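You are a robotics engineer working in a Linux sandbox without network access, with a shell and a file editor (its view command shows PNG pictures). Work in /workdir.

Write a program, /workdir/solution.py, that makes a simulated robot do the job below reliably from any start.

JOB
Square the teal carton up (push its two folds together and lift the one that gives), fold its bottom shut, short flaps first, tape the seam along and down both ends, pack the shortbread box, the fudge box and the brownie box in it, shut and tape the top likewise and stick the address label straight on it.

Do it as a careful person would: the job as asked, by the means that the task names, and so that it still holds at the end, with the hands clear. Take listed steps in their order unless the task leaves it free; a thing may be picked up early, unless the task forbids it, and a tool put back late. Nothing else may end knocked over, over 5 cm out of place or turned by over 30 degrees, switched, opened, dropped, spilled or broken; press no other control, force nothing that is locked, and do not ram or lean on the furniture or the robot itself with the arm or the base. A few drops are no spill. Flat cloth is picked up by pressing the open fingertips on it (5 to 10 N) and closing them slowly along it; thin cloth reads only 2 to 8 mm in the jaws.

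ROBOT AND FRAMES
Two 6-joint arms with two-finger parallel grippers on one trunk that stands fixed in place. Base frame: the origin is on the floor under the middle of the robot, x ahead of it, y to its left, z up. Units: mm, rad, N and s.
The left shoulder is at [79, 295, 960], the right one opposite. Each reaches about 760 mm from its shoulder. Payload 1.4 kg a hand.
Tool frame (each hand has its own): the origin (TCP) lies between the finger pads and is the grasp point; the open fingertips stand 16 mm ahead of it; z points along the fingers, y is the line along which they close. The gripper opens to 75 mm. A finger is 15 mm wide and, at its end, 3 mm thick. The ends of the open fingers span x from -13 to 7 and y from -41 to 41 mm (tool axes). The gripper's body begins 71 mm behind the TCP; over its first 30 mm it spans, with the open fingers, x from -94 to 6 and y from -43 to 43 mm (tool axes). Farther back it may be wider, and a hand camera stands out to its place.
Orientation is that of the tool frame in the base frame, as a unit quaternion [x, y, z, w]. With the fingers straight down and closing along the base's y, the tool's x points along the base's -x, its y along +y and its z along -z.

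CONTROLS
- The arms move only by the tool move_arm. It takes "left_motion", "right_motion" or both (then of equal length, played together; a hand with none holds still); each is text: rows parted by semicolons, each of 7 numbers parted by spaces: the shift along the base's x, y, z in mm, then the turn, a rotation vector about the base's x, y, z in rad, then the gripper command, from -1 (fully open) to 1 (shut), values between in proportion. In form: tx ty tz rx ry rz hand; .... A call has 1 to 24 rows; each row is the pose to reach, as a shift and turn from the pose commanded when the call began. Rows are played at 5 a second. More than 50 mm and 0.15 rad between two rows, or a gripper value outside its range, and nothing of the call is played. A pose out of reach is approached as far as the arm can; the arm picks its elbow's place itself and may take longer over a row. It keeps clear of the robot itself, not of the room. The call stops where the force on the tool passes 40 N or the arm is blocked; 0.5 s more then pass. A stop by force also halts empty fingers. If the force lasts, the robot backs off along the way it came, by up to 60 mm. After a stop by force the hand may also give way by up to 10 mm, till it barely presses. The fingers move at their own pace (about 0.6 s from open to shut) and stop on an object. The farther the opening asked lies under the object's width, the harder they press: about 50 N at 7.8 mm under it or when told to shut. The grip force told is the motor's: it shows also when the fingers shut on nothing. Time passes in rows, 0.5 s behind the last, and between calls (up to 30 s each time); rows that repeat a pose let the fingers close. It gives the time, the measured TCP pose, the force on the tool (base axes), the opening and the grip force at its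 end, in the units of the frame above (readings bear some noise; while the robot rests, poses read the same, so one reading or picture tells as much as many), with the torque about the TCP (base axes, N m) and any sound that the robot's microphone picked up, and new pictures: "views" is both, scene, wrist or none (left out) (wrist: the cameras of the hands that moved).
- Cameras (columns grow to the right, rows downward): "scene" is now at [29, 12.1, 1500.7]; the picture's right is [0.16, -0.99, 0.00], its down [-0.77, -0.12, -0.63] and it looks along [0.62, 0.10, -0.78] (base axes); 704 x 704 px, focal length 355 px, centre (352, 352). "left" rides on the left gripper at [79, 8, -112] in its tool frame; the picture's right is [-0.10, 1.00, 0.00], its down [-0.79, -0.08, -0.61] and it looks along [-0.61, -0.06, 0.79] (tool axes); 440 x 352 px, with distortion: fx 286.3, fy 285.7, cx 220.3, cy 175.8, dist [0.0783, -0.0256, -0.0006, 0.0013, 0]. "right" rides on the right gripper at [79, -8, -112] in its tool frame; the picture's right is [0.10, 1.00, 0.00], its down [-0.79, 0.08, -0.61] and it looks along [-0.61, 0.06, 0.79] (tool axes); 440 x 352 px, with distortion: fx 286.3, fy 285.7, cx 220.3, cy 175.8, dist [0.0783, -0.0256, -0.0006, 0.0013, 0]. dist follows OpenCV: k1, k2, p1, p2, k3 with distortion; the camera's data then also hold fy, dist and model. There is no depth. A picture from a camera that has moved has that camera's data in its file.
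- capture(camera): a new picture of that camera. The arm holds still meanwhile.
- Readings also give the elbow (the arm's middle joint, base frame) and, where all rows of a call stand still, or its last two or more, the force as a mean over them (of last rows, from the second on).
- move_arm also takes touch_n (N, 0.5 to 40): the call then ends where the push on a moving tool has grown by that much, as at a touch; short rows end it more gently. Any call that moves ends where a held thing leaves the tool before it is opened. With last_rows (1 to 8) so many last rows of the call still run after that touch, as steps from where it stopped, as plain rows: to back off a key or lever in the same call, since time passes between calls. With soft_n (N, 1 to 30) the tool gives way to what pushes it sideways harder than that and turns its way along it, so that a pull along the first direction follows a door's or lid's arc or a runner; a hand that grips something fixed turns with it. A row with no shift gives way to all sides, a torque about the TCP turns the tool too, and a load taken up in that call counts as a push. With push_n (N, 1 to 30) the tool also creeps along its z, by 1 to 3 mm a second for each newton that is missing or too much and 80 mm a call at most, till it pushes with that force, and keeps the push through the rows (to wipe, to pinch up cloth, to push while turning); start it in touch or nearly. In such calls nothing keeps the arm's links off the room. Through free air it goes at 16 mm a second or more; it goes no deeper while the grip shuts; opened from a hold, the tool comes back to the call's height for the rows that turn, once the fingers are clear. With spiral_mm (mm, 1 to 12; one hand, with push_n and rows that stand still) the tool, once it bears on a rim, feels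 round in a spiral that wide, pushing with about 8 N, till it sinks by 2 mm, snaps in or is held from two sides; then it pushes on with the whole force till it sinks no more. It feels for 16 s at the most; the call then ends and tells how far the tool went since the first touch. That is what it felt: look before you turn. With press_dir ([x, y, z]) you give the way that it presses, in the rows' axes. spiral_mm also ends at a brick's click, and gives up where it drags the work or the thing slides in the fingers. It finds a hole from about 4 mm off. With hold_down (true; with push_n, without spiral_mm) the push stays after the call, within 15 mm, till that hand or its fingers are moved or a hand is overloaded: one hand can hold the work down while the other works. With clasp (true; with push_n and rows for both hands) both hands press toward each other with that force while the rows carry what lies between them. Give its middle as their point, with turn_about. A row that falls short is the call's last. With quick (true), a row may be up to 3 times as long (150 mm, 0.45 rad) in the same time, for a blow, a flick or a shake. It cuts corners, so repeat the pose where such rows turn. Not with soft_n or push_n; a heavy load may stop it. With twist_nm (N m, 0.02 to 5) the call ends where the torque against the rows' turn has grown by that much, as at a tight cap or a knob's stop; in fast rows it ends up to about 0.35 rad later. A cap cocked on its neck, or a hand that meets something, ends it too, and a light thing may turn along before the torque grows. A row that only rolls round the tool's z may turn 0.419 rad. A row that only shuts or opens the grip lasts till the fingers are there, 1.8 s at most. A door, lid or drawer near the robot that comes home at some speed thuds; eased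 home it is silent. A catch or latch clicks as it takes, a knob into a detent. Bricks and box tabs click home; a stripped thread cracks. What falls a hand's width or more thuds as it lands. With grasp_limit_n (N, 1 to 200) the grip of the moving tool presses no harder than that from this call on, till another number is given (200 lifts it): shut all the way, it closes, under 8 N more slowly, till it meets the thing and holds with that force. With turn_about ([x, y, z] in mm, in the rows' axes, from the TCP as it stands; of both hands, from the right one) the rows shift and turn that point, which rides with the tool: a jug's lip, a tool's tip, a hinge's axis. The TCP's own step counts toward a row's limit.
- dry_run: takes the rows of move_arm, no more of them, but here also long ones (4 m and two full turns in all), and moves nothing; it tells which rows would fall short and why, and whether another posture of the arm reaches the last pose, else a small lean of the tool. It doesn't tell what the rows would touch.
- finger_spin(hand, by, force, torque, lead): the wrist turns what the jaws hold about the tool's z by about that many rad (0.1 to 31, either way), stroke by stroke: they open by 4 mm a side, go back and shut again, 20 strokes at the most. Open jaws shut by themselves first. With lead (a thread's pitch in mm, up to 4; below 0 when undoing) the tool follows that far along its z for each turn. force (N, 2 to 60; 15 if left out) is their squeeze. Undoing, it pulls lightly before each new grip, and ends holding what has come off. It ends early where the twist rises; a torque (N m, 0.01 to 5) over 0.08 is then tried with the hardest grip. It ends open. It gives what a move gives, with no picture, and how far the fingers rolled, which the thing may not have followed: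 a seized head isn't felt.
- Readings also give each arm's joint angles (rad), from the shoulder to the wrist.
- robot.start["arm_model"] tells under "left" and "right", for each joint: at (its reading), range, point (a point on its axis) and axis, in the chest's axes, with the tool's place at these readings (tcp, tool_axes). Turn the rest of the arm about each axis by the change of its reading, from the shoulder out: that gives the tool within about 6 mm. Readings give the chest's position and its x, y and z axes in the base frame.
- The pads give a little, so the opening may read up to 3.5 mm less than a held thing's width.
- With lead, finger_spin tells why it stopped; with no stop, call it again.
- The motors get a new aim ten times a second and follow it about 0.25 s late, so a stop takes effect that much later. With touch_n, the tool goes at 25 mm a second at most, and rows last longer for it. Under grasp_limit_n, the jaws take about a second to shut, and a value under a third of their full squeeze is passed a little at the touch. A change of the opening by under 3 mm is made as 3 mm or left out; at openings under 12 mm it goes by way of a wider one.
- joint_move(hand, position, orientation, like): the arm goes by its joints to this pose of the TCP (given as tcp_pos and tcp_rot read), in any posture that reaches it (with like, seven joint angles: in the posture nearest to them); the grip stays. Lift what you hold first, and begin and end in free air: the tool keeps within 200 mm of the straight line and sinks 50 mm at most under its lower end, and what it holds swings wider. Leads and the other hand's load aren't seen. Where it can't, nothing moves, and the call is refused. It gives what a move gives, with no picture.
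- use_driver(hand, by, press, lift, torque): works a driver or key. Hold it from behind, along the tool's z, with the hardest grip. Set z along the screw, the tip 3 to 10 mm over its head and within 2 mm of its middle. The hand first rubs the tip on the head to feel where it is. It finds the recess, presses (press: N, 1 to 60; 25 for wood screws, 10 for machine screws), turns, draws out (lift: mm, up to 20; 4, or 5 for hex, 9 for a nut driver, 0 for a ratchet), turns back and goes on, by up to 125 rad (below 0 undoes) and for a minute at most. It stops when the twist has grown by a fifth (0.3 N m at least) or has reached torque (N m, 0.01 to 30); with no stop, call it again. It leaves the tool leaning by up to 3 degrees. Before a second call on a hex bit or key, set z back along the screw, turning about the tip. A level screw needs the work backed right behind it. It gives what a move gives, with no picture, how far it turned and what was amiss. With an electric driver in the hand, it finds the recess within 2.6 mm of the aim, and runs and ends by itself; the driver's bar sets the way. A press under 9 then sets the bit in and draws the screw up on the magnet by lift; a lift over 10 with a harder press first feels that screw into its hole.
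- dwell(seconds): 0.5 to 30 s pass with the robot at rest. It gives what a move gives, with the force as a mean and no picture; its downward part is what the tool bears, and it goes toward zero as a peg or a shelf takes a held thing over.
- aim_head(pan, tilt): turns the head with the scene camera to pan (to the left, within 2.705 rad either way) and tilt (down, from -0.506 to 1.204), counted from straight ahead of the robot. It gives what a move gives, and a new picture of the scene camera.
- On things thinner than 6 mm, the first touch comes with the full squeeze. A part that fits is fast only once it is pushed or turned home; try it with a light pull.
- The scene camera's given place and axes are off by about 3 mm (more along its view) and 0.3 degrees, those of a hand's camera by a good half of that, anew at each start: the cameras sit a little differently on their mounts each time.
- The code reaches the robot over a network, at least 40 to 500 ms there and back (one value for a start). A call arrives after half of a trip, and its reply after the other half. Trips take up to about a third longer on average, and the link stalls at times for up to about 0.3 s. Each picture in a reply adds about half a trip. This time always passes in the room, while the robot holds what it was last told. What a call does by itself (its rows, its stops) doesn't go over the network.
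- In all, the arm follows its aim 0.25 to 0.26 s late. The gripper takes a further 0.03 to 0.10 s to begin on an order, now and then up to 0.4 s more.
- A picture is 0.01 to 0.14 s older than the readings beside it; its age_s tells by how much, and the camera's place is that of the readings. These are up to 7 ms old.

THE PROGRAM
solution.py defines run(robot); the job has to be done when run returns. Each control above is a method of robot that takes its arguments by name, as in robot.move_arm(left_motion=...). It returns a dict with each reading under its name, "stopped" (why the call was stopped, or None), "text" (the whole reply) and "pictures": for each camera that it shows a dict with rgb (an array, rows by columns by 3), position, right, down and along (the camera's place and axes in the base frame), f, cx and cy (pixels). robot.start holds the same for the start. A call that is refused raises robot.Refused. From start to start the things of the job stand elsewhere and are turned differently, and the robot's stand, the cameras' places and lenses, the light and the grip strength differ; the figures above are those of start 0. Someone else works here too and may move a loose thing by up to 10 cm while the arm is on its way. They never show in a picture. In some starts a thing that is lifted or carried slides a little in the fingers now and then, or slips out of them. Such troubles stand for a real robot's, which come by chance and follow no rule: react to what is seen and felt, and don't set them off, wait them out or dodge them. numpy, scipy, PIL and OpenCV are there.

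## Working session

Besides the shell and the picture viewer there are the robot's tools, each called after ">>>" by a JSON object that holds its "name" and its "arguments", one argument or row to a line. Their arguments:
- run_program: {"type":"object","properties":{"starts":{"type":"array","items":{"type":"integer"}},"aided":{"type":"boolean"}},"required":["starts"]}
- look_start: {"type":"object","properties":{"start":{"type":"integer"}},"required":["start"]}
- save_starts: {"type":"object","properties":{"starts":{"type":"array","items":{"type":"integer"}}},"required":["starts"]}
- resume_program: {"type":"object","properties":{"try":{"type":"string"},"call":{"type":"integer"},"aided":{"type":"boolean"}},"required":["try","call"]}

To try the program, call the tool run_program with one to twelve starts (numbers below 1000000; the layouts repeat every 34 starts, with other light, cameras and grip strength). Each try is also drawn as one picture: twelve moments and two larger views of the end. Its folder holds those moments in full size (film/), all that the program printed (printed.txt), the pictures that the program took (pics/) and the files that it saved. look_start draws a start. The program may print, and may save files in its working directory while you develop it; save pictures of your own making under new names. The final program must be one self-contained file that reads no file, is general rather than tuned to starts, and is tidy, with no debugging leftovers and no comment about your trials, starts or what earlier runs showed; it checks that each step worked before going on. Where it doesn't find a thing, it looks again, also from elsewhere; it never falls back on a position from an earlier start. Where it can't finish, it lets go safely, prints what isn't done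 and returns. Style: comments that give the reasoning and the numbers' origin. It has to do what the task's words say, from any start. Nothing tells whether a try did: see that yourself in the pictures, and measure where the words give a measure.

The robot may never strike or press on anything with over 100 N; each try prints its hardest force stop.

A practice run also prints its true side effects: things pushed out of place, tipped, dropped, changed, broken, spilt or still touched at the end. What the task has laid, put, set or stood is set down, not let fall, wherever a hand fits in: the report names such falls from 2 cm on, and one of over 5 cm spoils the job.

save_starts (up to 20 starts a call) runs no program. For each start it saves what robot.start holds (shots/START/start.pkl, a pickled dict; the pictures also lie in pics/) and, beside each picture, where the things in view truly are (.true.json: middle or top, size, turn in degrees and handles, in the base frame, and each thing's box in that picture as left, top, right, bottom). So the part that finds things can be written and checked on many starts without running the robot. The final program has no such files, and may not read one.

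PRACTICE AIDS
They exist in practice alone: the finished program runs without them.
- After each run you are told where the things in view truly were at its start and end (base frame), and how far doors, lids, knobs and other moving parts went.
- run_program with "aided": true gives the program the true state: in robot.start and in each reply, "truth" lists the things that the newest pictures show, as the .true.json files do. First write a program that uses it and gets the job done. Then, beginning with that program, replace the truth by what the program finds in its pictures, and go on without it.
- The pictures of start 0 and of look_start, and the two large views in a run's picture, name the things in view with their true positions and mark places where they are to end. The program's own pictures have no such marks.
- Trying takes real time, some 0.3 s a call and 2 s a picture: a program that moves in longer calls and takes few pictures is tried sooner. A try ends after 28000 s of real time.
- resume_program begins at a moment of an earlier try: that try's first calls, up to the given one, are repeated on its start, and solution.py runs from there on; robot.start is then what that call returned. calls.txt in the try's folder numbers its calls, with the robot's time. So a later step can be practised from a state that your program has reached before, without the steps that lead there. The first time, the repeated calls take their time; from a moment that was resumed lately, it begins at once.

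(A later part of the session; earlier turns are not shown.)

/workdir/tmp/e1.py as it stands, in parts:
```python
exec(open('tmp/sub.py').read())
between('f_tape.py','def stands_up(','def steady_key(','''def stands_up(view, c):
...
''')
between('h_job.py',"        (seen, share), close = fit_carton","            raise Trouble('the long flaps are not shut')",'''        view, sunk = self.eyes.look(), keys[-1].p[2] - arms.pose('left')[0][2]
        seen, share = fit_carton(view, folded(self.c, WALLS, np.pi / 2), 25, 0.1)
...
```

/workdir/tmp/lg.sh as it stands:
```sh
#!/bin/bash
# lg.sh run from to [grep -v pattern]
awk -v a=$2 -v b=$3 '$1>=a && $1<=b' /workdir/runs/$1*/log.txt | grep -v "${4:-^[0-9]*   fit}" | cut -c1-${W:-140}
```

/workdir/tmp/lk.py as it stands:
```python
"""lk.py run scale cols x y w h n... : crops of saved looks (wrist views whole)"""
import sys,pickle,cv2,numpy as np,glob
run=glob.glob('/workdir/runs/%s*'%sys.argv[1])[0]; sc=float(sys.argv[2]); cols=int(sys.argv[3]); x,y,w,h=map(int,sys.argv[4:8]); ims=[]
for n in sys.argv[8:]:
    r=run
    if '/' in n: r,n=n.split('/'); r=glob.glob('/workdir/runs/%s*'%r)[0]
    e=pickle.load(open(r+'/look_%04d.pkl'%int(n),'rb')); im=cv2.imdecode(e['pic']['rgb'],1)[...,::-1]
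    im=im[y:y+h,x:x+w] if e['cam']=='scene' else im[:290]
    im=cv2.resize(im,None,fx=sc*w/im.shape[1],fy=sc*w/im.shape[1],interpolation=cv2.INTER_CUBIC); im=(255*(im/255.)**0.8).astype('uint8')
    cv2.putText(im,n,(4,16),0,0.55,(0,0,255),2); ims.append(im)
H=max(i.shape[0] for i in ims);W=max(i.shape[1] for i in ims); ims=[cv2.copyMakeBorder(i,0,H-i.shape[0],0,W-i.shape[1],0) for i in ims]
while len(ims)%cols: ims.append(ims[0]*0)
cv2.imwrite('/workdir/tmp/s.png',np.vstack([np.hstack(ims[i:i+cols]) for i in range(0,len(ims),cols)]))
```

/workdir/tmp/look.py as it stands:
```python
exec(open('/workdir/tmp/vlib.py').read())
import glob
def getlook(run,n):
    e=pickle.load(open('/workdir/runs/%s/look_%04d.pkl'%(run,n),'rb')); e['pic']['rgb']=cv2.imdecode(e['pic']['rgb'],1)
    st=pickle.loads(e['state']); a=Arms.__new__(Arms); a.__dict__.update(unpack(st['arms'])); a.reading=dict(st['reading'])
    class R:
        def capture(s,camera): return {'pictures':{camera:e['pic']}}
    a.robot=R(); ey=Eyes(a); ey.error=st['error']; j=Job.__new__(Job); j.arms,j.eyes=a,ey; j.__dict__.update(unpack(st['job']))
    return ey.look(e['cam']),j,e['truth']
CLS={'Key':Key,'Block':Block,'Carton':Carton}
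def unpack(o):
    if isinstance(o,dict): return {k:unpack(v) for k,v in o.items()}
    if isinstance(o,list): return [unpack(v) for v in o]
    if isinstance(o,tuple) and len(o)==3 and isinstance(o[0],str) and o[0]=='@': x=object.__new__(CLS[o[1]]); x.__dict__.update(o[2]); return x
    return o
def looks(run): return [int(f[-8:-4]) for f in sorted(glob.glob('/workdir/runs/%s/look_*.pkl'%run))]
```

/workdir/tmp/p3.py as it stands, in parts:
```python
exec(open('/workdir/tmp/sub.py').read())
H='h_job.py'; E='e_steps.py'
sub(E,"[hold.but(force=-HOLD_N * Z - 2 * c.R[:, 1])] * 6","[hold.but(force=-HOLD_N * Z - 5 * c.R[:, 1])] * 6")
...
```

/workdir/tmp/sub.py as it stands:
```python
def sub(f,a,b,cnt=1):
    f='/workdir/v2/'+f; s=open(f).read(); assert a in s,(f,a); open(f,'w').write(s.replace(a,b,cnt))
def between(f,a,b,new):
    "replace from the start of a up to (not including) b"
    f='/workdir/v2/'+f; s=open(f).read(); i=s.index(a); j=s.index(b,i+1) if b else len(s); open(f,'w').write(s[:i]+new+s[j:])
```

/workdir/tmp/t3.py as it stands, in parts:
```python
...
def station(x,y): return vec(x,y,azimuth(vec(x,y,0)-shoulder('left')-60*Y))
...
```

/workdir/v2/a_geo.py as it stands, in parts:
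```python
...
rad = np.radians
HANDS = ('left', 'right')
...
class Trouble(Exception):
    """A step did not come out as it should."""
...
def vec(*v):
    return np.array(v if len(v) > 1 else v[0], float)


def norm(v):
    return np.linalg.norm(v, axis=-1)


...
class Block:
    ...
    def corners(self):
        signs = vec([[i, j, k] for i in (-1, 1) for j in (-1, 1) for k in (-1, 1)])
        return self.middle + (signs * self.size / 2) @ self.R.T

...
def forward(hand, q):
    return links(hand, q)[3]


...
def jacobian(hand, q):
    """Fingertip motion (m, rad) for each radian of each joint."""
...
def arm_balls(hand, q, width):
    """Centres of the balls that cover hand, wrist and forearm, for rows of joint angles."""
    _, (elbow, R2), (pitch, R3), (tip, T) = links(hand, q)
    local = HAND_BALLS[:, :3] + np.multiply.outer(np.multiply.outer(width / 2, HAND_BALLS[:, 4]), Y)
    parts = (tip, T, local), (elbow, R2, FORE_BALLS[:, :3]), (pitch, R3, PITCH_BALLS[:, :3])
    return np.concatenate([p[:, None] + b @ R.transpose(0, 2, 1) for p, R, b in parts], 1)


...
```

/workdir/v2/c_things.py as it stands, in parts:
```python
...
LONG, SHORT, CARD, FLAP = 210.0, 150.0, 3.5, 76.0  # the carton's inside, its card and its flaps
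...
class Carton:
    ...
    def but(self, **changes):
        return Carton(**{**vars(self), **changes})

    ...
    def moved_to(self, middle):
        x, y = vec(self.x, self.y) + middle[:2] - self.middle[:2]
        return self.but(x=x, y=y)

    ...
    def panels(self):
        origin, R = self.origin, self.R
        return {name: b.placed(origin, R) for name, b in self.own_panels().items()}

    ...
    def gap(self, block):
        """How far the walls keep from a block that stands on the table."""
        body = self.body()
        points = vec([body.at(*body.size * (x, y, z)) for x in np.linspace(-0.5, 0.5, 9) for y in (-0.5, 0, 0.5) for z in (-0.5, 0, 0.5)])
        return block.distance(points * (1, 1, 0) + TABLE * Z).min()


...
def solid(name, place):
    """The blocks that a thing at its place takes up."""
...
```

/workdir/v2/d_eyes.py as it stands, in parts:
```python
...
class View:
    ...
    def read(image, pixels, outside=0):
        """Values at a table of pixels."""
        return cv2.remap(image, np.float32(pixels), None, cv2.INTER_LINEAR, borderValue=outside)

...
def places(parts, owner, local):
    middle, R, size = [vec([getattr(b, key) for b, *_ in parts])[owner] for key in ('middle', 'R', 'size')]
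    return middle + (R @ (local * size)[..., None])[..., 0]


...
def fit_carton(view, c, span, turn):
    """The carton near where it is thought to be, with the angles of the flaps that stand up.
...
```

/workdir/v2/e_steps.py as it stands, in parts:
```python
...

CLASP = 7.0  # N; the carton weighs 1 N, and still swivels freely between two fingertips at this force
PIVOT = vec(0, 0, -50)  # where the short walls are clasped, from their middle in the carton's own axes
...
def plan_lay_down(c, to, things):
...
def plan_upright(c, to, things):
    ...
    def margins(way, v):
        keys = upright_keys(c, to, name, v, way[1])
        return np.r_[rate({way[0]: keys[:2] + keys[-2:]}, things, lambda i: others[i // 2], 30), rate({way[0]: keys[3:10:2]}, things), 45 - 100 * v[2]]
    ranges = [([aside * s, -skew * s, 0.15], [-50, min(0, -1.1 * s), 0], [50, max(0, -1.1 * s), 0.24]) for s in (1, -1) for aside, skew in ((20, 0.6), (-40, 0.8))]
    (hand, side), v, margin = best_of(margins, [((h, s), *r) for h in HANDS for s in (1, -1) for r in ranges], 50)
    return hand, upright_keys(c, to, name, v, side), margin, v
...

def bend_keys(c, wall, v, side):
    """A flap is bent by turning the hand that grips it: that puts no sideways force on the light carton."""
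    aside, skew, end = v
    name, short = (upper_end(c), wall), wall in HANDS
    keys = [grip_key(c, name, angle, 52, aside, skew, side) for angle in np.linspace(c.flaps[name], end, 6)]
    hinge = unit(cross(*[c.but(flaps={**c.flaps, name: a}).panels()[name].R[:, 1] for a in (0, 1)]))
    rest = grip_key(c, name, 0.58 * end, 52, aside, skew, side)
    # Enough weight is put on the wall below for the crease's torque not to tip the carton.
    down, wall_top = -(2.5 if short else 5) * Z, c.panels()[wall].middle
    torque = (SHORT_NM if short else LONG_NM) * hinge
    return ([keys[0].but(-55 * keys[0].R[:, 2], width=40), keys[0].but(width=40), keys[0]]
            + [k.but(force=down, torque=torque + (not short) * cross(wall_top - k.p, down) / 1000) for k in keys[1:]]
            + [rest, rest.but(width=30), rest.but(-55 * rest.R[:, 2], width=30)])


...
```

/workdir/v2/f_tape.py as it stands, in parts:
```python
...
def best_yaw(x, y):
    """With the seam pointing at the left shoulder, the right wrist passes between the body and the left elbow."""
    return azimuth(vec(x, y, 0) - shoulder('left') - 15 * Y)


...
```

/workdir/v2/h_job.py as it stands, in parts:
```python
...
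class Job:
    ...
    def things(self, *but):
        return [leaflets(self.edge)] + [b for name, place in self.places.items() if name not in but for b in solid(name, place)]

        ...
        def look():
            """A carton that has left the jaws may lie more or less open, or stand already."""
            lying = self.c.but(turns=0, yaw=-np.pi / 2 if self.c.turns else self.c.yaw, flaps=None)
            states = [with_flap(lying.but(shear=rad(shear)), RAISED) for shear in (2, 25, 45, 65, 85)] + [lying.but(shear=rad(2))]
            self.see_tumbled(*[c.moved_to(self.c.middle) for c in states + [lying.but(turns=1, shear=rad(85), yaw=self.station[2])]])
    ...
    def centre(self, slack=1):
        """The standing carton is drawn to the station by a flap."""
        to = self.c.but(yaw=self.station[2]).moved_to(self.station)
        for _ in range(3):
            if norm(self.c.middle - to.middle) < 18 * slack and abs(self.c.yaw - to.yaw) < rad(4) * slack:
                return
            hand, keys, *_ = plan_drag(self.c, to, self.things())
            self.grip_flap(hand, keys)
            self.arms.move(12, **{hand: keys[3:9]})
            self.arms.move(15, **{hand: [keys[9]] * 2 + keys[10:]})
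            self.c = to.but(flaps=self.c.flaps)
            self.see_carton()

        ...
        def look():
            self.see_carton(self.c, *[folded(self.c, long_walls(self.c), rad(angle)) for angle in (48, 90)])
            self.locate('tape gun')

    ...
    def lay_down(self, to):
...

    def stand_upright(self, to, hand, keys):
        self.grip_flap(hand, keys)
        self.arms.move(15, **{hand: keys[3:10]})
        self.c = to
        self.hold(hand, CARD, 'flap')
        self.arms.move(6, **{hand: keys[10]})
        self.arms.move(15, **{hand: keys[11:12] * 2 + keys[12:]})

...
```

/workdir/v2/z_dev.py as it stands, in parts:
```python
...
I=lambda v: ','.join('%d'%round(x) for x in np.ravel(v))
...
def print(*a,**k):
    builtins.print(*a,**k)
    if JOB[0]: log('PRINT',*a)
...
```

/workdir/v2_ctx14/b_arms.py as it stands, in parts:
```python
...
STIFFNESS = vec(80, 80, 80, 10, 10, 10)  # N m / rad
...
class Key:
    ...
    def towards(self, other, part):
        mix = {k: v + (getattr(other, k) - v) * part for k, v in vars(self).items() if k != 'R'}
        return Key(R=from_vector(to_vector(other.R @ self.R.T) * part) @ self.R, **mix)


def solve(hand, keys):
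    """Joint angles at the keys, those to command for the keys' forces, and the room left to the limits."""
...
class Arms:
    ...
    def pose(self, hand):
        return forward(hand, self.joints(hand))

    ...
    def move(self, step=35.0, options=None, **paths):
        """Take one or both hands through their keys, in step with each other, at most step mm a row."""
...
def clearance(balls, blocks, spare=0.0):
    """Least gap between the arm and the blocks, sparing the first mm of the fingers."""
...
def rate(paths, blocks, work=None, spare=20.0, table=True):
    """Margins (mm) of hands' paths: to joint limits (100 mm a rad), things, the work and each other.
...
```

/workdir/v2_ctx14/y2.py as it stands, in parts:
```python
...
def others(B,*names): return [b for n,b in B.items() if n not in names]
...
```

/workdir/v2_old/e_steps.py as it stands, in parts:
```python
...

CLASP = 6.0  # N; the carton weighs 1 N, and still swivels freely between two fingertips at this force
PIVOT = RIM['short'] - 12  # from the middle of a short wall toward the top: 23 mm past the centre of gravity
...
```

```bash
cd /workdir && W=150 tmp/lg.sh 106_start67 304 388 'carton [0-9]\|  fit' ; echo -----; W=150 tmp/lg.sh 106_start36 335 357 'carton [0-9]\|  fit'; echo ----; W=150 tmp/lg.sh 106_start80 409 431 'carton [0-9]\|  fit'
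```

```text
304 taped True 0,100 0,100 0,100
304 ===== 5 turn the carton over 896.9
304 LAY_DOWN
304    plan_lay_down 54,49,95,30,87,32,40,107,14,85,141,32
306       left goal 348,-73,871 miss -1,0,-1 0,0,1 F 0,0,0 w 0.0
306       right goal 525,-263,864 miss 4,-1,4 0,-1,0 F 0,0,0 w 0.0
307         true None None
309       left goal 365,-91,871 miss -1,4,-3 0,0,0 F 5,-5,0 w 0.0
309       right goal 508,-245,864 miss 1,-1,-3 0,0,0 F -5,5,0 w 0.0
310         true None None
312       left goal 389,-19,937 miss 7,-7,20 -2,-4,-1 F 3,-6,0 w 0.0
312       right goal 476,-211,929 miss -19,27,2 4,3,4 F -3,6,0 w 0.0
313         true ('390,-110,742', 114.0, 0) None
314 PRINT trying again: the carton slipped from between the hands
314 LET_GO
326 tumbled 390,-114 y-66 t2 s90 f90,90,90,90
326    plan_upright ('right', '7,-5,118,34,125,25,13,176,119,24', array([-50.  ,  -0.56,   0.21]))
326 LAY_DOWN
326    plan_lay_down 42,46,88,28,92,34,48,127,26,96,147,38
327       left goal 337,6,874 miss -1,1,-3 0,1,0 F 0,0,0 w 0.0
327       right goal 438,-233,871 miss 1,-1,1 0,-1,0 F 0,0,0 w 0.0
328         true ('390,-110,742', 114.0, 0) None
330       left goal 347,-16,874 miss 0,4,-5 1,1,1 F 3,-6,0 w 0.0
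330       right goal 427,-210,871 miss 2,-2,0 0,-1,-1 F -3,6,0 w 0.0
331         true ('392,-107,742', 111.0, 0) None
332       left goal 417,-6,882 miss 8,-15,26 -3,-5,-1 F 3,-6,0 w 0.0
332       right goal 504,-197,879 miss -18,22,7 3,5,2 F -3,6,0 w 0.0
333         true ('371,-105,742', 118.0, 0) [705.0, -17.0, 873.0]
334 PRINT trying again: the carton slipped from between the hands
334 LET_GO
346 tumbled 371,-109 y-62 t2 s90 f90,90,90,90
346    plan_upright ('right', '2,-11,120,34,125,20,-1,176,118,24', array([-50.  ,  -0.56,   0.21]))
346 LAY_DOWN
346    plan_lay_down 34,43,87,26,91,35,49,127,26,96,146,39
347       left goal 310,7,874 miss 0,0,2 0,-1,0 F 0,0,0 w 0.0
347       right goal 428,-225,871 miss 1,1,0 0,-1,0 F 0,0,0 w 0.0
348         true ('371,-105,742', 118.0, 0) None
350       left goal 322,-15,874 miss -1,3,-6 1,1,1 F 3,-6,0 w 0.0
350       right goal 416,-203,871 miss 0,-4,-3 0,1,-1 F -3,6,0 w 0.0
351         true ('374,-103,742', 115.0, 0) None
353       left goal 418,-6,882 miss 14,-15,29 -3,-6,-1 F 3,-6,0 w 0.0
353       right goal 504,-197,879 miss -18,22,6 4,6,2 F -3,6,0 w 0.0
354         true ('357,-116,742', 123.0, 0) [705.0, -17.0, 873.0]
355 PRINT trying again: the carton slipped from between the hands
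355 LET_GO
367 tumbled 357,-121 y-57 t2 s90 f90,90,90,90
367    plan_upright ('right', '2,-18,116,31,125,23,3,166,119,21', array([-50.  ,  -0.69,   0.24]))
367 LAY_DOWN
367    plan_lay_down 42,42,148,21,75,36,48,126,25,95,131,40
368       left goal 281,-15,869 miss 1,-2,1 0,0,0 F 0,0,0 w 0.0
368       right goal 424,-230,872 miss -2,0,-3 0,1,0 F 0,0,0 w 0.0
369         true ('357,-116,742', 123.0, 0) [705.0, -17.0, 873.0]
371       left goal 295,-36,869 miss -2,4,-4 1,0,0 F 4,-6,0 w 0.0
371       right goal 410,-209,872 miss 2,-4,-1 0,0,-1 F -4,6,0 w 0.0
372         true ('358,-115,742', 124.0, 0) [705.0, -17.0, 873.0]
374       left goal 413,-10,877 miss -4,6,-9 2,1,0 F 3,-6,0 w 0.0
374       right goal 504,-197,880 miss 1,-1,7 1,0,0 F -3,6,0 w 0.0
375         true ('466,-97,750', 117.0, 3) [705.0, -17.0, 873.0]
377       left goal 413,-10,866 miss -3,5,-2 1,0,0 F 3,-6,0 w 0.0
377       right goal 504,-197,869 miss 2,-2,4 0,-1,0 F -3,6,0 w 0.0
378         true ('466,-97,745', 117.0, 2) [705.0, -17.0, 873.0]
379       left goal 402,13,866 miss 1,1,1 0,0,0 F 0,0,0 w 0.0
379       right goal 515,-220,869 miss 0,0,1 -1,0,0 F 0,0,0 w 0.0
380         true ('465,-93,742', 117.0, 0) None
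388 tumbled 464,-97 y-63 t2 s90 f90,90,90,90
388    plan_upright ('right', '21,27,112,28,125,39,70,159,119,25', array([-50.  ,  -0.75,   0.2 ]))
388 STAND_UPRIGHT right
-----
335 taped True 0,100 0,100 0,100
335 ===== 5 turn the carton over 878.7
335 LAY_DOWN
335    plan_lay_down 57,47,94,30,88,22,44,111,11,83,139,32
337       left goal 335,-84,871 miss -5,3,-1 0,0,0 F 0,0,0 w 0.0
337       right goal 527,-260,864 miss -3,-1,-1 0,0,0 F 0,0,0 w 0.0
338         true ('515,-72,866', 138.0, 90) None
340       left goal 354,-101,871 miss 0,2,-8 1,1,0 F 5,-5,0 w 0.0
340       right goal 508,-244,864 miss 4,-3,1 0,-1,0 F -5,5,0 w 0.0
341         true ('513,-70,866', 138.0, 89) None
343       left goal 404,-19,937 miss 10,-10,24 -2,-4,-1 F 3,-6,0 w 0.0
343       right goal 496,-208,929 miss -16,24,2 4,3,4 F -3,6,0 w 0.0
344         true ('473,-114,742', 94.0, 0) None
345 PRINT trying again: the carton slipped from between the hands
345 LET_GO
357 tumbled 476,-118 y-86 t2 s90 f90,90,90,90
357    plan_upright ('left', '30,17,129,31,125,58,62,181,112,22', array([32.97, -0.83,  0.23]))
357 STAND_UPRIGHT left
----
409 taped True 0,100 0,100 0,100
409 ===== 5 turn the carton over 1115.4
409 LAY_DOWN
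409    plan_lay_down 55,49,122,31,90,10,35,98,3,84,138,29
411       left goal 399,-122,870 miss -1,5,10 -1,-1,0 F 0,0,0 w 0.0
411       right goal 589,-299,865 miss -3,0,0 0,0,0 F 0,0,0 w 0.0
412         true ('586,-116,866', 138.0, 90) [863.0, -220.0, 873.0]
414       left goal 418,-139,870 miss 1,3,6 -1,0,0 F 5,-5,0 w 0.0
414       right goal 570,-282,865 miss 9,-2,13 0,-4,0 F -5,5,0 w 0.0
415         true ('588,-120,866', 138.0, 90) [863.0, -220.0, 873.0]
417       left goal 425,-104,935 miss 3,3,3 0,-1,0 F 3,-6,0 w 0.0
417       right goal 506,-296,930 miss 0,-6,-6 0,0,-1 F -3,6,0 w 0.0
418         true ('546,-166,833', 111.0, 42) [863.0, -220.0, 873.0]
420       left goal 452,-91,869 miss 2,3,1 0,0,1 F 3,-6,0 w 0.0
420       right goal 533,-284,864 miss 0,-4,-1 0,0,-1 F -3,6,0 w 0.0
421         true ('498,-181,747', 112.0, 3) [863.0, -220.0, 873.0]
422       left goal 442,-68,869 miss -4,0,-2 0,0,-1 F 0,0,0 w 0.0
422       right goal 543,-307,864 miss 0,-1,2 0,-1,0 F 0,0,0 w 0.0
423         true ('498,-186,742', 113.0, 0) [863.0, -220.0, 873.0]
431 tumbled 489,-183 y-66 t2 s90 f90,90,90,90
431    plan_upright ('right', '17,17,105,11,125,24,62,143,119,21', array([-50.  ,  -0.89,   0.24]))
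431 STAND_UPRIGHT right
```

```bash
cd /workdir && cat > tmp/u2.py <<'E'
exec(open('/workdir/tmp/look.py').read())
_b=best_of
def best_of(*a,**k):
    r=_b(*a,**k); global V; V=r[1]; return r
for run,n in (('106_start107',330),('106_start50',279),('106_start36',335),('106_start67',304),('106_start67',326),('106_start67',367),('106_start69',409),('106_start80',409),('106_start94',345)):
    v,j,T=getlook(run,n); c,_=fit_carton(v,j.c,30,0.2); yaw=j.station[2]
    for aside in (30, 20, 10, 0, -10):
        lying = c.but(turns=2, yaw=yaw - rad(16)).moved_to(j.station + (5, aside, 0))
        if lying.gap(solid('label', j.places['label'])[0]) > 30: break
    keys,m=plan_lay_down(c,lying,j.things())
    s=''
    for h in HANDS:
        k=keys[h][3]; q,aim,_=solve(h,[k]); s+=' %s free %s q %s'%(h,I(forward(h,aim[0])[0]-k.p),I(np.degrees(q[0])))
    print(run,n,aside,I(j.places['label'][:2]),int(j.edge),V.round(2),s)
E
OMP_NUM_THREADS=1 python3 tmp/u2.py; for s in 69 94; do W=150 tmp/lg.sh 106_start$s 0 999 | awk '/===== 5/{on=1} /tumbled/{on=0} on' | grep 'goal\|true (' ; echo; done
```

```text
106_start107 330 30 639,75 338 [ 0.22  0.25 -0.1  -0.99  0.41  0.69]  left free 2,-17,32 q -38,10,139,-43,-12,-2 right free -26,29,6 q -9,23,107,11,59,-7
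106_start50 279 20 529,53 240 [ 0.18  0.27 -0.19 -1.05  0.33  0.72]  left free 2,-17,32 q -40,12,134,-40,-14,-7 right free -24,29,5 q -14,20,116,-2,62,0
106_start36 335 30 534,225 238 [-0.13  0.33  0.53 -1.    0.44  0.72]  left free 7,-15,31 q -33,8,135,-30,-35,44 right free -26,29,6 q -8,21,109,11,57,-5
106_start67 304 30 491,240 202 [-0.1   0.33  0.58 -0.97  0.41  0.75]  left free 6,-16,31 q -35,6,138,-31,-33,46 right free -25,27,7 q -9,18,114,8,59,-4
106_start67 326 30 491,240 202 [-0.19  0.33  0.24 -0.64  0.43  1.63]  left free 10,-15,28 q -27,21,133,-36,-45,34 right free -16,22,9 q -9,50,78,47,65,10
106_start67 367 30 491,240 202 [ 0.47  0.67 -1.27 -0.63  0.51  1.75]  left free 11,-27,40 q -36,15,131,-18,-1,-72 right free -16,23,10 q -8,50,75,51,61,14
106_start69 409 30 590,113 294 [-0.29  0.31 -1.49 -1.13  0.36  0.97]  left free 11,-9,12 q -22,26,118,-22,-54,-58 right free -26,28,4 q -9,19,120,-10,55,22
106_start80 409 0 527,17 344 [-0.09  0.29 -1.18 -1.19  0.26  0.96]  left free 7,-11,22 q -33,30,113,-32,-35,-55 right free -22,30,4 q -22,23,119,-17,64,23
106_start94 345 30 563,270 250 [-0.09  0.28  0.49 -0.93  0.46  0.61]  left free 5,-14,30 q -33,9,138,-38,-33,38 right free -26,29,7 q -8,24,103,21,58,-18
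411       left goal 379,-86,869 miss -1,2,2 0,0,0 F 0,0,0 w 0.0
411       right goal 569,-260,865 miss -1,-1,2 0,0,0 F 0,0,0 w 0.0
412         true ('559,-77,866', 139.0, 90) [820.0, -231.0, 873.0]
414       left goal 398,-103,869 miss -5,3,-8 1,1,0 F 5,-5,0 w 0.0
414       right goal 550,-244,865 miss 5,-3,-5 0,-2,0 F -5,5,0 w 0.0
415         true ('565,-75,866', 136.0, 89) [820.0, -231.0, 873.0]
417       left goal 411,-21,935 miss 2,3,3 0,-1,1 F 3,-6,0 w 0.0
417       right goal 496,-211,931 miss 3,-8,-8 -1,0,-2 F -3,6,0 w 0.0
418         true ('455,-110,792', 111.0, 7) [820.0, -231.0, 873.0]
420       left goal 438,-8,868 miss 2,2,1 0,0,1 F 3,-6,0 w 0.0
420       right goal 523,-198,864 miss 9,-7,8 -1,-3,-1 F -3,6,0 w 0.0
421         true ('499,-95,742', 113.0, 0) [820.0, -231.0, 873.0]
422       left goal 426,14,868 miss -6,0,-3 0,1,0 F 0,0,0 w 0.0
422       right goal 534,-220,864 miss -1,1,-1 0,0,0 F 0,0,0 w 0.0
423         true ('498,-92,742', 113.0, 0) [820.0, -231.0, 873.0]

347       left goal 344,-67,871 miss 0,0,3 0,0,0 F 0,0,0 w 0.0
347       right goal 523,-259,864 miss -3,-1,1 0,1,0 F 0,0,0 w 0.0
348         true ('524,-74,866', 134.0, 90) None
350       left goal 361,-85,871 miss 1,1,1 0,0,0 F 5,-5,0 w 0.0
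350       right goal 506,-241,864 miss 5,-1,-1 0,-2,0 F -5,5,0 w 0.0
351         true ('527,-76,866', 134.0, 90) None
353       left goal 404,-18,936 miss 9,-1,16 -1,-3,1 F 3,-6,0 w 0.0
353       right goal 497,-209,930 miss 1,-4,-9 -1,0,-1 F -3,6,0 w 0.0
354         true ('478,-80,812', 118.0, 20) None
356       left goal 431,-5,870 miss 5,2,6 -1,-1,1 F 3,-6,0 w 0.0
356       right goal 524,-195,863 miss 6,-2,7 0,-2,0 F -3,6,0 w 0.0
357         true ('478,-99,746', 119.0, 2) None
358       left goal 420,18,870 miss 1,1,-2 0,0,0 F 0,0,0 w 0.0
358       right goal 535,-218,863 miss 0,1,0 0,0,0 F 0,0,0 w 0.0
359         true ('478,-102,742', 119.0, 0) None
```

```bash
cd /workdir && cp -r v2 v2_ctx17 && python3 - <<'E'
exec(open('tmp/sub.py').read())
sub('e_steps.py','''def bend_keys(c, wall, v, side):''','''def body_gap(hand, key, flap):
    """How far the gripper's body keeps from the edge of the flap between its fingers."""
    return clearance(arm_balls(hand, solve(hand, [key])[0], vec([key.width])), [flap], 80)


def bend_keys(c, wall, v, side):''')
sub('e_steps.py','''        return np.r_[rate({way[0]: keys[:2] + keys[-2:]}, things, lambda i: others[i // 2], 30), rate({way[0]: keys[3:10:2]}, things), 45 - 100 * v[2]]
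''','''        return np.r_[rate({way[0]: keys[:2] + keys[-2:]}, things, lambda i: others[i // 2], 30), rate({way[0]: keys[3:10:2]}, things),
                     45 - 100 * v[2], body_gap(way[0], keys[1], c.panels()[name]) + 10]
''')
E
cat > tmp/u3.py <<'E'
exec(open('/workdir/tmp/look.py').read())
import sys
v,j,T=getlook('106_start107',352)
for st in eval(sys.argv[1]):
    yaw=best_yaw(*st); up=j.c.but(turns=3,yaw=yaw).moved_to(vec(*st)); print('station',st,int(np.degrees(yaw)))
    for dyaw in (-5,-16,-30,-45):
        s=''
        for dx in (-30,5,40):
          for dy in (-30,0,30):
            c=j.c.but(turns=2,yaw=yaw+rad(dyaw)).moved_to(vec(*st)+(dx,dy))
            hand,keys,m,vv=plan_upright(c,up,[])
            s+=' %s%3d'%(hand[0],m.min())
          s+=' |'
        print('  dyaw',dyaw,s,flush=True)
E
(OMP_NUM_THREADS=1 python3 tmp/u3.py "[(475,-135)]" > tmp/a.txt &  OMP_NUM_THREADS=1 python3 tmp/u3.py "[(475,-190),(450,-180)]" > tmp/b.txt; wait); cat tmp/a.txt tmp/b.txt
```

```text
station (475, -135) -47
  dyaw -5  r-16 r -4 r -2 | l-11 r -6 r  0 | l  0 l  2 l  3 |
  dyaw -16  r -2 r  2 r  2 | r  1 r  4 r  4 | r  0 r  4 l  7 |
  dyaw -30  r  4 r  4 l  7 | r  6 l  6 l 14 | l 11 r  5 l 21 |
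  dyaw -45  l 11 l 17 l 21 | l 19 l 21 l 21 | l 23 l 24 l 24 |
station (475, -190) -50
  dyaw -5  l-27 r -7 r  0 | r-14 r -7 r  0 | r  1 r  0 r 10 |
  dyaw -16  r  3 r  8 r  7 | r  0 r  4 r  9 | r  7 r 13 r  9 |
  dyaw -30  r 10 r  9 r 14 | r 10 r 10 r 13 | r 11 r 11 r 13 |
  dyaw -45  l  9 r  2 r  2 | r 16 l 19 l 20 | r 15 r 15 r 15 |
station (450, -180) -51
  dyaw -5  l-40 r -8 r  0 | l-23 r-15 r  3 | l -9 r -6 r  1 |
  dyaw -16  r-11 r -3 r  1 | r  5 r  8 r  9 | r  1 r  8 r 11 |
  dyaw -30  r -8 r -5 r  4 | r  8 r 12 r 16 | r  9 r 12 r 16 |
  dyaw -45  r  5 l 10 l 11 | r 13 l 17 l 21 | l 20 l 23 l 21 |
```

```bash
cd /workdir && cat > tmp/u4.py <<'E'
exec(open('/workdir/tmp/look.py').read())
import sys
_b=best_of
def best_of(*a,**k):
    r=_b(*a,**k); global V; V=r[1]; return r
v,j,T=getlook('106_start107',330)
def comp(h,k):
    J=jacobian(h,solve(h,[k])[0][0])[:,:3]; return (J.T@(J/STIFFNESS[:,None]))[2,2]*1000
for st in eval(sys.argv[1]):
    yaw=best_yaw(*st); c=j.c.but(turns=1,yaw=yaw).moved_to(vec(*st)); print('station',st,int(np.degrees(yaw)))
    for dyaw in (-16,-30,-45):
        for d in ((5,0),(5,20),(-15,0)):
            to=j.c.but(turns=2,yaw=yaw+rad(dyaw)).moved_to(vec(*st)+d)
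            keys,m=plan_lay_down(c,to,[])
            print('  dyaw',dyaw,d,I(m),V.round(2),[round(comp(h,keys[h][3]),1) for h in HANDS],flush=True)
E
(OMP_NUM_THREADS=1 python3 tmp/u4.py "[(475,-135)]" > tmp/a.txt &  OMP_NUM_THREADS=1 python3 tmp/u4.py "[(475,-190),(450,-180)]" > tmp/b.txt; wait); cat tmp/a.txt tmp/b.txt; cat tmp/sweep.py
```

```text
station (475, -135) -47
  dyaw -16 (5, 0) 52,71,89,31,87,31,80,100,15,84,141,32 [-0.13  0.31  0.48 -0.94  0.41  0.58] [np.float64(9.5), np.float64(5.0)]
  dyaw -16 (5, 20) 52,71,89,31,87,31,80,100,15,84,142,32 [-0.13  0.31  0.48 -0.94  0.41  0.58] [np.float64(9.2), np.float64(5.1)]
  dyaw -16 (-15, 0) 52,70,89,31,87,31,80,100,15,85,143,32 [-0.13  0.31  0.48 -0.94  0.41  0.58] [np.float64(9.5), np.float64(4.8)]
  dyaw -30 (5, 0) 52,71,89,31,87,31,79,100,15,86,143,32 [-0.13  0.31  0.48 -0.94  0.41  0.58] [np.float64(7.8), np.float64(5.1)]
  dyaw -30 (5, 20) 49,71,89,31,87,31,79,100,15,86,143,32 [-0.13  0.31  0.48 -0.94  0.41  0.58] [np.float64(7.4), np.float64(5.3)]
  dyaw -30 (-15, 0) 52,71,89,31,87,31,78,100,15,87,145,32 [-0.13  0.31  0.48 -0.94  0.41  0.58] [np.float64(7.7), np.float64(4.9)]
  dyaw -45 (5, 0) 37,57,106,32,90,31,77,100,15,91,141,31 [-0.01  0.32  0.84 -0.94  0.41  0.58] [np.float64(7.5), np.float64(6.1)]
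  dyaw -45 (5, 20) 42,36,67,29,94,30,75,95,15,91,141,36 [ 0.31  0.2   0.27 -0.94  0.38  0.56] [np.float64(8.0), np.float64(6.5)]
  dyaw -45 (-15, 0) 39,57,106,32,90,31,64,100,15,92,144,31 [-0.01  0.32  0.84 -0.94  0.41  0.58] [np.float64(7.3), np.float64(5.9)]
station (475, -190) -50
  dyaw -16 (5, 0) 63,54,96,30,87,27,77,112,12,85,139,34 [-0.07  0.33  0.58 -0.99  0.44  0.75] [np.float64(10.6), np.float64(4.9)]
  dyaw -16 (5, 20) 63,54,96,30,87,27,78,112,12,85,139,34 [-0.07  0.33  0.58 -0.99  0.44  0.75] [np.float64(10.3), np.float64(4.9)]
  dyaw -16 (-15, 0) 63,54,96,30,87,27,78,112,12,86,140,34 [-0.07  0.33  0.58 -0.99  0.44  0.75] [np.float64(10.5), np.float64(4.6)]
  dyaw -30 (5, 0) 63,54,96,30,87,27,75,112,12,86,138,34 [-0.07  0.33  0.58 -0.99  0.44  0.75] [np.float64(9.0), np.float64(4.8)]
  dyaw -30 (5, 20) 61,54,96,30,87,27,77,112,12,86,139,34 [-0.07  0.33  0.58 -0.99  0.44  0.75] [np.float64(8.6), np.float64(4.9)]
  dyaw -30 (-15, 0) 63,54,96,30,87,27,75,112,12,87,140,34 [-0.07  0.33  0.58 -0.99  0.44  0.75] [np.float64(9.0), np.float64(4.6)]
  dyaw -45 (5, 0) 56,39,73,29,91,27,67,103,12,90,137,35 [ 0.24  0.25  0.02 -1.    0.39  0.73] [np.float64(8.4), np.float64(5.7)]
  dyaw -45 (5, 20) 56,39,73,29,91,27,64,103,12,91,138,35 [ 0.24  0.25  0.02 -1.    0.39  0.73] [np.float64(7.9), np.float64(6.0)]
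  dyaw -45 (-15, 0) 39,47,102,31,89,27,61,112,12,91,139,30 [-0.04  0.32  0.78 -0.99  0.44  0.75] [np.float64(7.9), np.float64(5.3)]
station (450, -180) -51
  dyaw -16 (5, 0) 56,70,82,29,86,26,78,103,15,86,143,33 [-0.19  0.3   0.12 -0.93  0.43  0.57] [np.float64(8.9), np.float64(4.6)]
  dyaw -16 (5, 20) 49,64,79,31,88,30,78,90,14,86,144,32 [-0.16  0.28  0.28 -0.98  0.35  0.59] [np.float64(9.0), np.float64(4.6)]
  dyaw -16 (-15, 0) 56,70,82,29,86,26,77,103,15,87,145,33 [-0.19  0.3   0.12 -0.93  0.43  0.57] [np.float64(8.9), np.float64(4.4)]
  dyaw -30 (5, 0) 42,65,72,32,89,27,74,86,14,88,146,30 [-0.17  0.24  0.12 -0.98  0.31  0.64] [np.float64(7.2), np.float64(4.4)]
  dyaw -30 (5, 20) 41,65,72,32,89,27,75,86,14,88,147,30 [-0.17  0.24  0.12 -0.98  0.31  0.64] [np.float64(6.8), np.float64(4.6)]
  dyaw -30 (-15, 0) 42,65,72,32,89,27,74,86,14,89,148,30 [-0.17  0.24  0.12 -0.98  0.31  0.64] [np.float64(7.1), np.float64(4.2)]
  dyaw -45 (5, 0) 39,34,66,33,93,34,49,103,14,92,143,25 [ 0.19  0.2   0.12 -0.96  0.41  0.65] [np.float64(7.7), np.float64(5.5)]
  dyaw -45 (5, 20) 31,51,114,28,85,32,37,94,14,93,140,38 [-0.03  0.4   0.77 -0.97  0.37  0.6 ] [np.float64(7.2), np.float64(6.0)]
  dyaw -45 (-15, 0) 38,50,96,31,88,28,46,107,15,92,145,32 [-0.03  0.32  0.63 -0.93  0.45  0.6 ] [np.float64(7.3), np.float64(5.1)]
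"""planning-only run of the Job on the layouts: perfect arms, believed = true"""
import sys,traceback
exec(open('/workdir/tmp/lib2.py').read())
class Fake:
    def __init__(s,n):
        s.start=pickle.load(open(f'/workdir/shots/{n}/start.pkl','rb')); s.t=0
        s.P={h:(vec(s.start[h+'_tcp_pos']),Rotation.from_quat(s.start[h+'_tcp_rot']).as_matrix(),-1) for h in SIDE}
    def rep(s):
        r={'stopped':None,'text':'heard rip'}
        for h,(p,R,g) in s.P.items():
            q,_=inverse(h,p+16*R[:,2],R); k=SIDE[h]
            if s.arms and s.arms.pending.get(h) is not None: q=s.arms.pending[h]
            r.update({h+'_tcp_pos':p,h+'_tcp_rot':Rotation.from_matrix(R).as_quat(),h+'_grip_width':37.5*(1-g),h+'_joint angles':[-k*q[0],q[1],0,q[2],q[3],k*q[4]+np.pi/2,-k*q[5]]})
        return r
    arms=None
    def move_arm(s,**kw):
        for h in SIDE:
            if h+'_motion' in kw:
                rows=kw[h+'_motion'].split(';'); v=vec([float(x) for x in rows[-1].split()]); p,R,g=s.P[h]; s.P[h]=(p+v[:3],from_vector(v[3:6])@R,v[6])
        s.t+=0.8+len(rows)/5
        return s.rep()
    def __getattr__(s,k): return lambda **kw:s.rep()
_play=Arms.play
def play(s,rows,o): s.pending={**getattr(s,'pending',{}),**{h:solve(h,[r[-1][3]])[0][0] for h,r in rows.items()}}; s.robot.arms=s; _play(s,rows,o)
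Arms.play=play
LOG=[]
def spy(name,pick):
    f=globals()[name]
    def g(*a,**k):
        r=f(*a,**k); m=pick(r,a)
        if m is not None: LOG.append((name[5:9],m))
        return r
    globals()[name]=g
mn=lambda m:int(np.min(m))
spy('plan_pry',lambda r,a:mn(r[2])); spy('plan_swing',lambda r,a:mn(r[2])); spy('plan_bend',lambda r,a:mn(r[2])); spy('plan_short',lambda r,a:mn(r[1])); spy('plan_lay_down',lambda r,a:mn(r[1])); spy('plan_upright',lambda r,a:r[0][0]+str(mn(r[2]))+' '+I(r[3]*(1,57,100))); spy('plan_steady',lambda r,a:mn(r[1]))
spy('plan_rake',lambda r,a:'%d,%d'%(mn(r[2]),57*r[1][0])); spy('plan_pack',lambda r,a:mn(r[2])); spy('plan_press',lambda r,a:mn(r[2])); spy('plan_label',lambda r,a:mn(r[2])); spy('plan_pivot',lambda r,a:mn(r[1]))
spy('plan_relay',lambda r,a:r and '%s%s>%s:%d'%(a[1][0],r[1][0].upper(),I(r[4].middle[:2]),r[0]))
class Dry(Job):
    def setup(s,n):
        C,B=layout(n); T=LAY[n]; s.edge=T['swirl lollipop']['centre'][0]-158+6; s.c=C; yn=T['swirl lollipop']['centre'][1]-463; yn=yn-60*(yn%50!=45)
        s.true={k:vec(*B[k].middle[:2],azimuth(B[k].R[:,0])) for k in BOXES}; t=T['address label']; s.true['label']=vec(*t['centre'][:2],rad(t['yaw']+90))
        rng=np.random.default_rng(n); s.true['tape gun']=vec(s.edge+220,min(yn-373+rng.uniform(-15,15),C.y-365),rad(5+rng.uniform(-12,12))); s.places['tray']=vec(s.edge+220,yn+463,0); s.yn=yn
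    def find_flat(s): travel(s.arms,[UNKNOWN],**REST)
    def calibrate(s,v,blocks,near):
        for h in HANDS:
            for k in calibration_keys(h,s.c,blocks,near) if FULL else []: s.reach(blocks,**{h:k})
    def locate(s,name):
        p=s.places.pop(name,None); p=s.true[name] if p is None else p
        s.park(blocks=[UNKNOWN])
        if FULL: s.look_at(*p[:2],LOOKS[name][2],200+1.2*LOOKS[name][3])
        s.places[name]=p
    def see_tumbled(s,*st):
        s.park(blocks=[b for c in st for b in c.blocks()]); s.look_at(*st[0].middle[:2],110,380,[vec(29,12,1500)],[b for c in st for b in c.blocks()]); s.see_carton()
    def look_again(s,*a): pass
    def carton_unmoved(s): pass
    def hold(s,*a): pass
    def see_label(s): s.see_carton(); return label_place(s.c)
    def see_carton(s,*st):
        st=st or [s.c]; s.park(blocks=[b for c in st for b in c.blocks()]); s.c=st[0]
    def pry_flap(s):
        keys=plan_pry(s.c,s.things())[0]; s.reach(**{h:k[0] for h,k in keys.items()}); s.arms.move(**{h:k[1:] for h,k in keys.items()}); s.c=with_flap(s.c,RAISED); s.see_carton()
    def attempt(s,step,*a,**k): return step(*a)
Eyes.look=lambda s,c='scene':None
stands_up=lambda *a:0; taped=lambda *a:True; find=lambda *a:[]; fit_carton=lambda v,c,*a:(c,1)
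args=sys.argv[1:]; FULL='full' in args; upto=int(([a[2:] for a in args if a.startswith('to')]+[99])[0])
for n in [int(a) for a in args if a.isdigit()]:
    LOG.clear(); job=Dry(Fake(n)); job.setup(n); t=time.time(); end='ok'
    try:
        for i,(name,step) in enumerate(job.steps()[:upto]): step(); LOG.append(('|',''))
    except Trouble as e: end='FAIL %s %s'%(e,[(f.name,f.lineno) for f in traceback.extract_tb(e.__traceback__)][1:-1])
    print(n,'e%d y%d'%(job.edge,job.yn),I(job.station[:2]),' '.join('%s%s'%(a if a!='rela' else '',b) for a,b in LOG if a=='|' or not isinstance(b,int) or b<12 or a=='pres'),end,'%ds/%ds'%(job.arms.robot.t,time.time()-t),flush=True)
```

```bash
cd /workdir && python3 - <<'E'
exec(open('tmp/sub.py').read())
between('h_job.py','''        self.c = to
        arms.move(4, **{hand: k[3]''','''    def stand_upright''','''        self.c, level = to, dict.fromkeys(HANDS, 0.0)
        # Pressed between two soft arms, the carton tends to buckle out of level, which is taken out on the way.
        for leg, part in [(leg, part) for leg in (2, 3) for part in (0.1, 0.25, 0.5, 0.75, 1, 1)]:
            now = {hand: k[leg].towards(k[leg + 1], part) for hand, k in keys.items()}
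            arms.move(4, **{hand: key.but(level[hand] * Z) for hand, key in now.items()})
            if norm(arms.pose('left')[0] - arms.pose('right')[0]) < LONG - 20:
                raise Trouble('the carton slipped from between the hands')
            for hand, key in now.items():
                level[hand] = np.clip(level[hand] + 0.35 * (key.p - arms.pose(hand)[0])[2], -15, 15)
        arms.move(8, **{hand: k[5:] for hand, k in keys.items()})

    def quarter_turn(self):
        c, (x, y, yaw) = self.c, self.station
        # It is laid with its open end toward the robot, where a hand gets at the upper flap, and well beside the label's feeder.
        feeder = solid('label', self.places['label'])[0].corners()[:, 1].min()
        lying = c.but(turns=2, yaw=-np.pi / 2).moved_to(vec(x + 10, min(y + 15, feeder - LONG / 2 - 40)))
        upright = c.but(turns=3, yaw=yaw).moved_to(self.station)
        if c.turns == 2:
            hand, keys, margin, _ = plan_upright(c, upright, self.things())
            if margin.min() > 5 or norm(c.middle - lying.middle) < 25 and abs(c.yaw - lying.yaw) < 0.2:
                return self.stand_upright(upright, hand, keys)
        return c.turns == 3 or self.lay_down(lying)

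''')
sub('e_steps.py','CLASP = 7.0','CLASP = 6.0')
E
(OMP_NUM_THREADS=1 timeout 500 python3 tmp/sweep.py to6 3 12 13 16 9 21 > tmp/a.txt & OMP_NUM_THREADS=1 timeout 500 python3 tmp/sweep.py to6 28 29 5 2 1 26 > tmp/b.txt; wait); cat tmp/a.txt tmp/b.txt | sed 's/pres.*swin/ swin/' | cut -c1-220; tmp/mk.sh 6 runs/106_start50/mark_5.pkl
```

```text
3 e196 y-205 452,-187 | fR>256,-535:66 bR>396,45:51  swin-1 | | | uprir17 -50,-25,23 | ok 557s/30s
12 e346 y-205 491,-190 | sL>406,41:33  swin-11 | | | lay_11 uprir12 -45,-29,23 | ok 541s/27s
13 e196 y-205 452,-187 | fR>256,10:80 bR>256,-550:56  swin-1 | | | uprir17 -50,-25,23 | ok 527s/27s
16 e246 y-155 475,-156 | fL>306,129:70 bR>426,89:27  swin-10 | | | upril19 50,-43,21 | ok 558s/28s
9 e196 y-105 452,-176 | bR>256,184:50 pres39 sR>256,24:87 | | | | upril15 43,-50,24 | ok 521s/27s
21 e196 y-105 452,-181 | bR>256,-410:66 pres39 | | | | upril14 45,-50,24 | ok 495s/25s
28 e246 y-105 475,-135 | bR>286,-448:59  swin-5 | | | upril21 45,-39,24 | ok 487s/23s
29 e196 y-105 452,-181 | bR>256,-431:57 pres45 | | | | upril14 45,-50,24 | ok 496s/24s
5 e346 y-205 491,-135 | fR>386,-499:48 pres39 rake18,2 bR>386,181:0 | | | | upril21 45,-45,21 | ok 543s/25s
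2 e246 y-55 475,-135 | bR>286,-379:36 pres39 sL>286,41:73 | | | | upril21 43,-39,24 | ok 518s/26s
1 e296 y-155 475,-135 | sR>336,-478:0 pres39 rake19,2 bR>336,182:6 | | | | upril21 43,-39,24 | ok 539s/25s
26 e246 y-5 475,-130 | bL>286,-330:18 pres39 | | | | upril22 45,-36,22 | ok 505s/23s
```

>>> {"name": "resume_program", "arguments": {
  "try": "106_start50",
  "call": 279,
  "aided": true
}}

```text
start 50: the program ran to its end; ended at 940 s after 51 calls; force stops 0; side effects: none; picture: runs/107_start50/film.png
truly, at the start (base frame, mm): shortbread box middle [311.0, 18.0, 759.0], turned 13.0 degrees; teal carton inside top [392.0, -159.0, 818.0], turned -90.0 degrees; fudge box middle [439.0, 23.0, 756.0], turned 52.0 degrees; brownie box middle [595.0, -134.0, 758.0], turned -91.0 degrees; address label middle [528.0, 56.0, 815.0], turned -87.0 degrees; teal carton back bottom flap middle [348.0, -309.0, 751.0], turned to 0.0 degrees (shut 90.0, open 0.0); swirl lollipop middle [398.0, 368.0, 779.0], turned -90.0 degrees; teal carton front bottom flap middle [348.0, -159.0, 742.0], turned to 0.0 degrees (shut 90.0, open 0.0); teal carton left bottom flap middle [352.0, -129.0, 748.0], turned to 0.0 degrees (shut 90.0, open 0.0); teal carton back wall middle [437.0, -309.0, 751.0], turned to 178.0 degrees (shut 90.0, open 0.0); swirl lollipop middle [398.0, 308.0, 779.0], turned -90.0 degrees; peppermint stick middle [351.0, 308.0, 772.0], turned 0.0 degrees; teal carton left wall middle [437.0, -129.0, 748.0], turned to 2.0 degrees (shut 90.0, open 0.0); gingerbread roof middle [505.0, 374.0, 792.0], turned 0.0 degrees; teal carton back top flap middle [526.0, -309.0, 751.0], turned to 0.0 degrees (shut 90.0, open 0.0); gingerbread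 roof middle [505.0, 330.0, 792.0], turned 0.0 degrees
truly, at the end (base frame, mm): fudge box middle [428.0, 97.0, 756.0], turned 52.0 degrees; address label middle [528.0, 56.0, 815.0], turned -87.0 degrees; red tape gun middle [436.0, -526.0, 769.0], turned 43.0 degrees; swirl lollipop middle [398.0, 368.0, 779.0], turned -90.0 degrees; peppermint stick middle [351.0, 308.0, 772.0], turned 0.0 degrees; grooved board middle [480.0, 580.0, 748.0], turned -90.0 degrees; swirl lollipop middle [398.0, 308.0, 779.0], turned -90.0 degrees
truly, parts that move: teal carton back bottom flap turns from 90 (shut) to 0 (open) degrees: 0 at the start, -60.8 to 90.3 on the way, 90.1 at the end; teal carton front bottom flap turns from 90 (shut) to 0 (open) degrees: 0 at the start, -1.2 to 90.3 on the way, 90.2 at the end; teal carton left bottom flap turns from 90 (shut) to 0 (open) degrees: 0 at the start, 0 to 139.6 on the way, 89.9 at the end; teal carton back wall turns from 90 (shut) to 0 (open) degrees: 178 at the start, 45 to 178 on the way, 90.1 at the end; teal carton left wall turns from 90 (shut) to 0 (open) degrees: 2 at the start, 2 to 135 on the way, 89.9 at the end; teal carton back top flap turns from 90 (shut) to 0 (open) degrees: 0 at the start, -14.4 to 3.1 on the way, 0.7 at the end; teal carton left top flap turns from 90 (shut) to 0 (open) degrees: 0 at the start, -0.1 to 0 on the way, -0.1 at the end; teal carton front top flap turns from 90 (shut) to 0 (open) degrees: 0 at the start, 0 to 2.1 on the way, 1 at the end
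trying again: the carton slipped from between the hands
6:329
```

```bash
cd /workdir; W=150 tmp/lg.sh 107_start50 279 330 'carton [0-9]\|  fit'
```

```text
279 ===== 5 turn the carton over 812.7
279 LAY_DOWN
279    plan_lay_down 49,28,113,31,98,22,32,88,11,94,144,32
281       left goal 352,-89,871 miss 0,-3,0 0,0,0 F 0,0,0 w 0.0
281       right goal 543,-266,863 miss 0,-1,3 0,0,0 F 0,0,0 w 0.0
282         true None None
284       left goal 371,-106,871 miss -1,3,-6 1,0,0 F 4,-4,0 w 0.0
284       right goal 525,-249,863 miss 1,-2,-5 0,-1,0 F -4,4,0 w 0.0
285         true ('543,-78,868', 137.0, 90) None
286       left goal 379,-100,877 miss 0,4,-3 1,0,1 F 4,-4,0 w 0.0
286       right goal 518,-250,870 miss 3,-8,-8 -1,-1,0 F -4,4,0 w 0.0
287         true None None
288       left goal 391,-91,888 miss 0,8,-11 2,1,1 F 3,-5,0 w 0.0
288       right goal 506,-251,882 miss 6,-11,-8 -2,-2,-1 F -3,5,0 w 0.0
289         true None None
290       left goal 412,-76,908 miss 4,11,-13 2,1,2 F 2,-5,0 w 0.0
290       right goal 488,-253,901 miss 7,-12,-6 -2,-1,-2 F -2,5,0 w 0.0
291         true None None
292       left goal 432,-61,927 miss 7,6,1 0,-1,2 F 1,-6,0 w 0.0
292       right goal 469,-254,917 miss 4,-11,-7 -1,0,-2 F -1,6,0 w 0.0
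293         true None None
294       left goal 453,-46,941 miss -10,-18,15 -3,-3,-4 F 0,-6,0 w 0.0
294       right goal 451,-256,934 miss -15,26,1 3,1,7 F 0,6,0 w 0.0
295         true ('454,-146,742', 89.0, 0) None
295 PRINT trying again: the carton slipped from between the hands
295 LET_GO
308 tumbled 446,-147 y-91 t2 s90 f90,90,90,90
308    plan_upright ('left', '23,13,128,28,125,55,60,174,112,21,33', array([32.97, -0.88,  0.24]))
308 STAND_UPRIGHT left
310       left goal 297,-99,895 miss 0,3,0 0,0,0 F 0,0,0 w 49.8
311         true ('454,-146,742', 89.0, 0) None
313       left goal 352,-112,903 miss 5,-1,12 1,-3,1 F 0,0,0 w 3.0
314         true ('464,-156,755', 92.0, 7) [767.0, -158.0, 873.0]
314   hold flap 3.0
316       left goal 511,-80,901 miss 4,-3,4 -1,-1,0 F 0,0,0 w 2.7
317         true ('441,-214,808', 133.0, 89) None
317   hold flap 2.7
318       left goal 511,-80,887 miss 5,-3,12 -1,-1,0 F 0,0,-2 w 2.7
319         true ('440,-214,806', 133.0, 90) None
320       left goal 511,-80,957 miss 3,0,-5 0,0,0 F 0,0,0 w 30.0
321         true ('441,-216,792', 133.0, 90) None
329 tumbled 491,-168 y-47 t3 s90 f3,0,2,5
329 PRINT 6:329
```

```bash
cd /workdir && python3 tmp/lk.py 107_start50 2.4 3 290 230 220 170 285 287 289 291 293 295
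```

```text
(no output)
```

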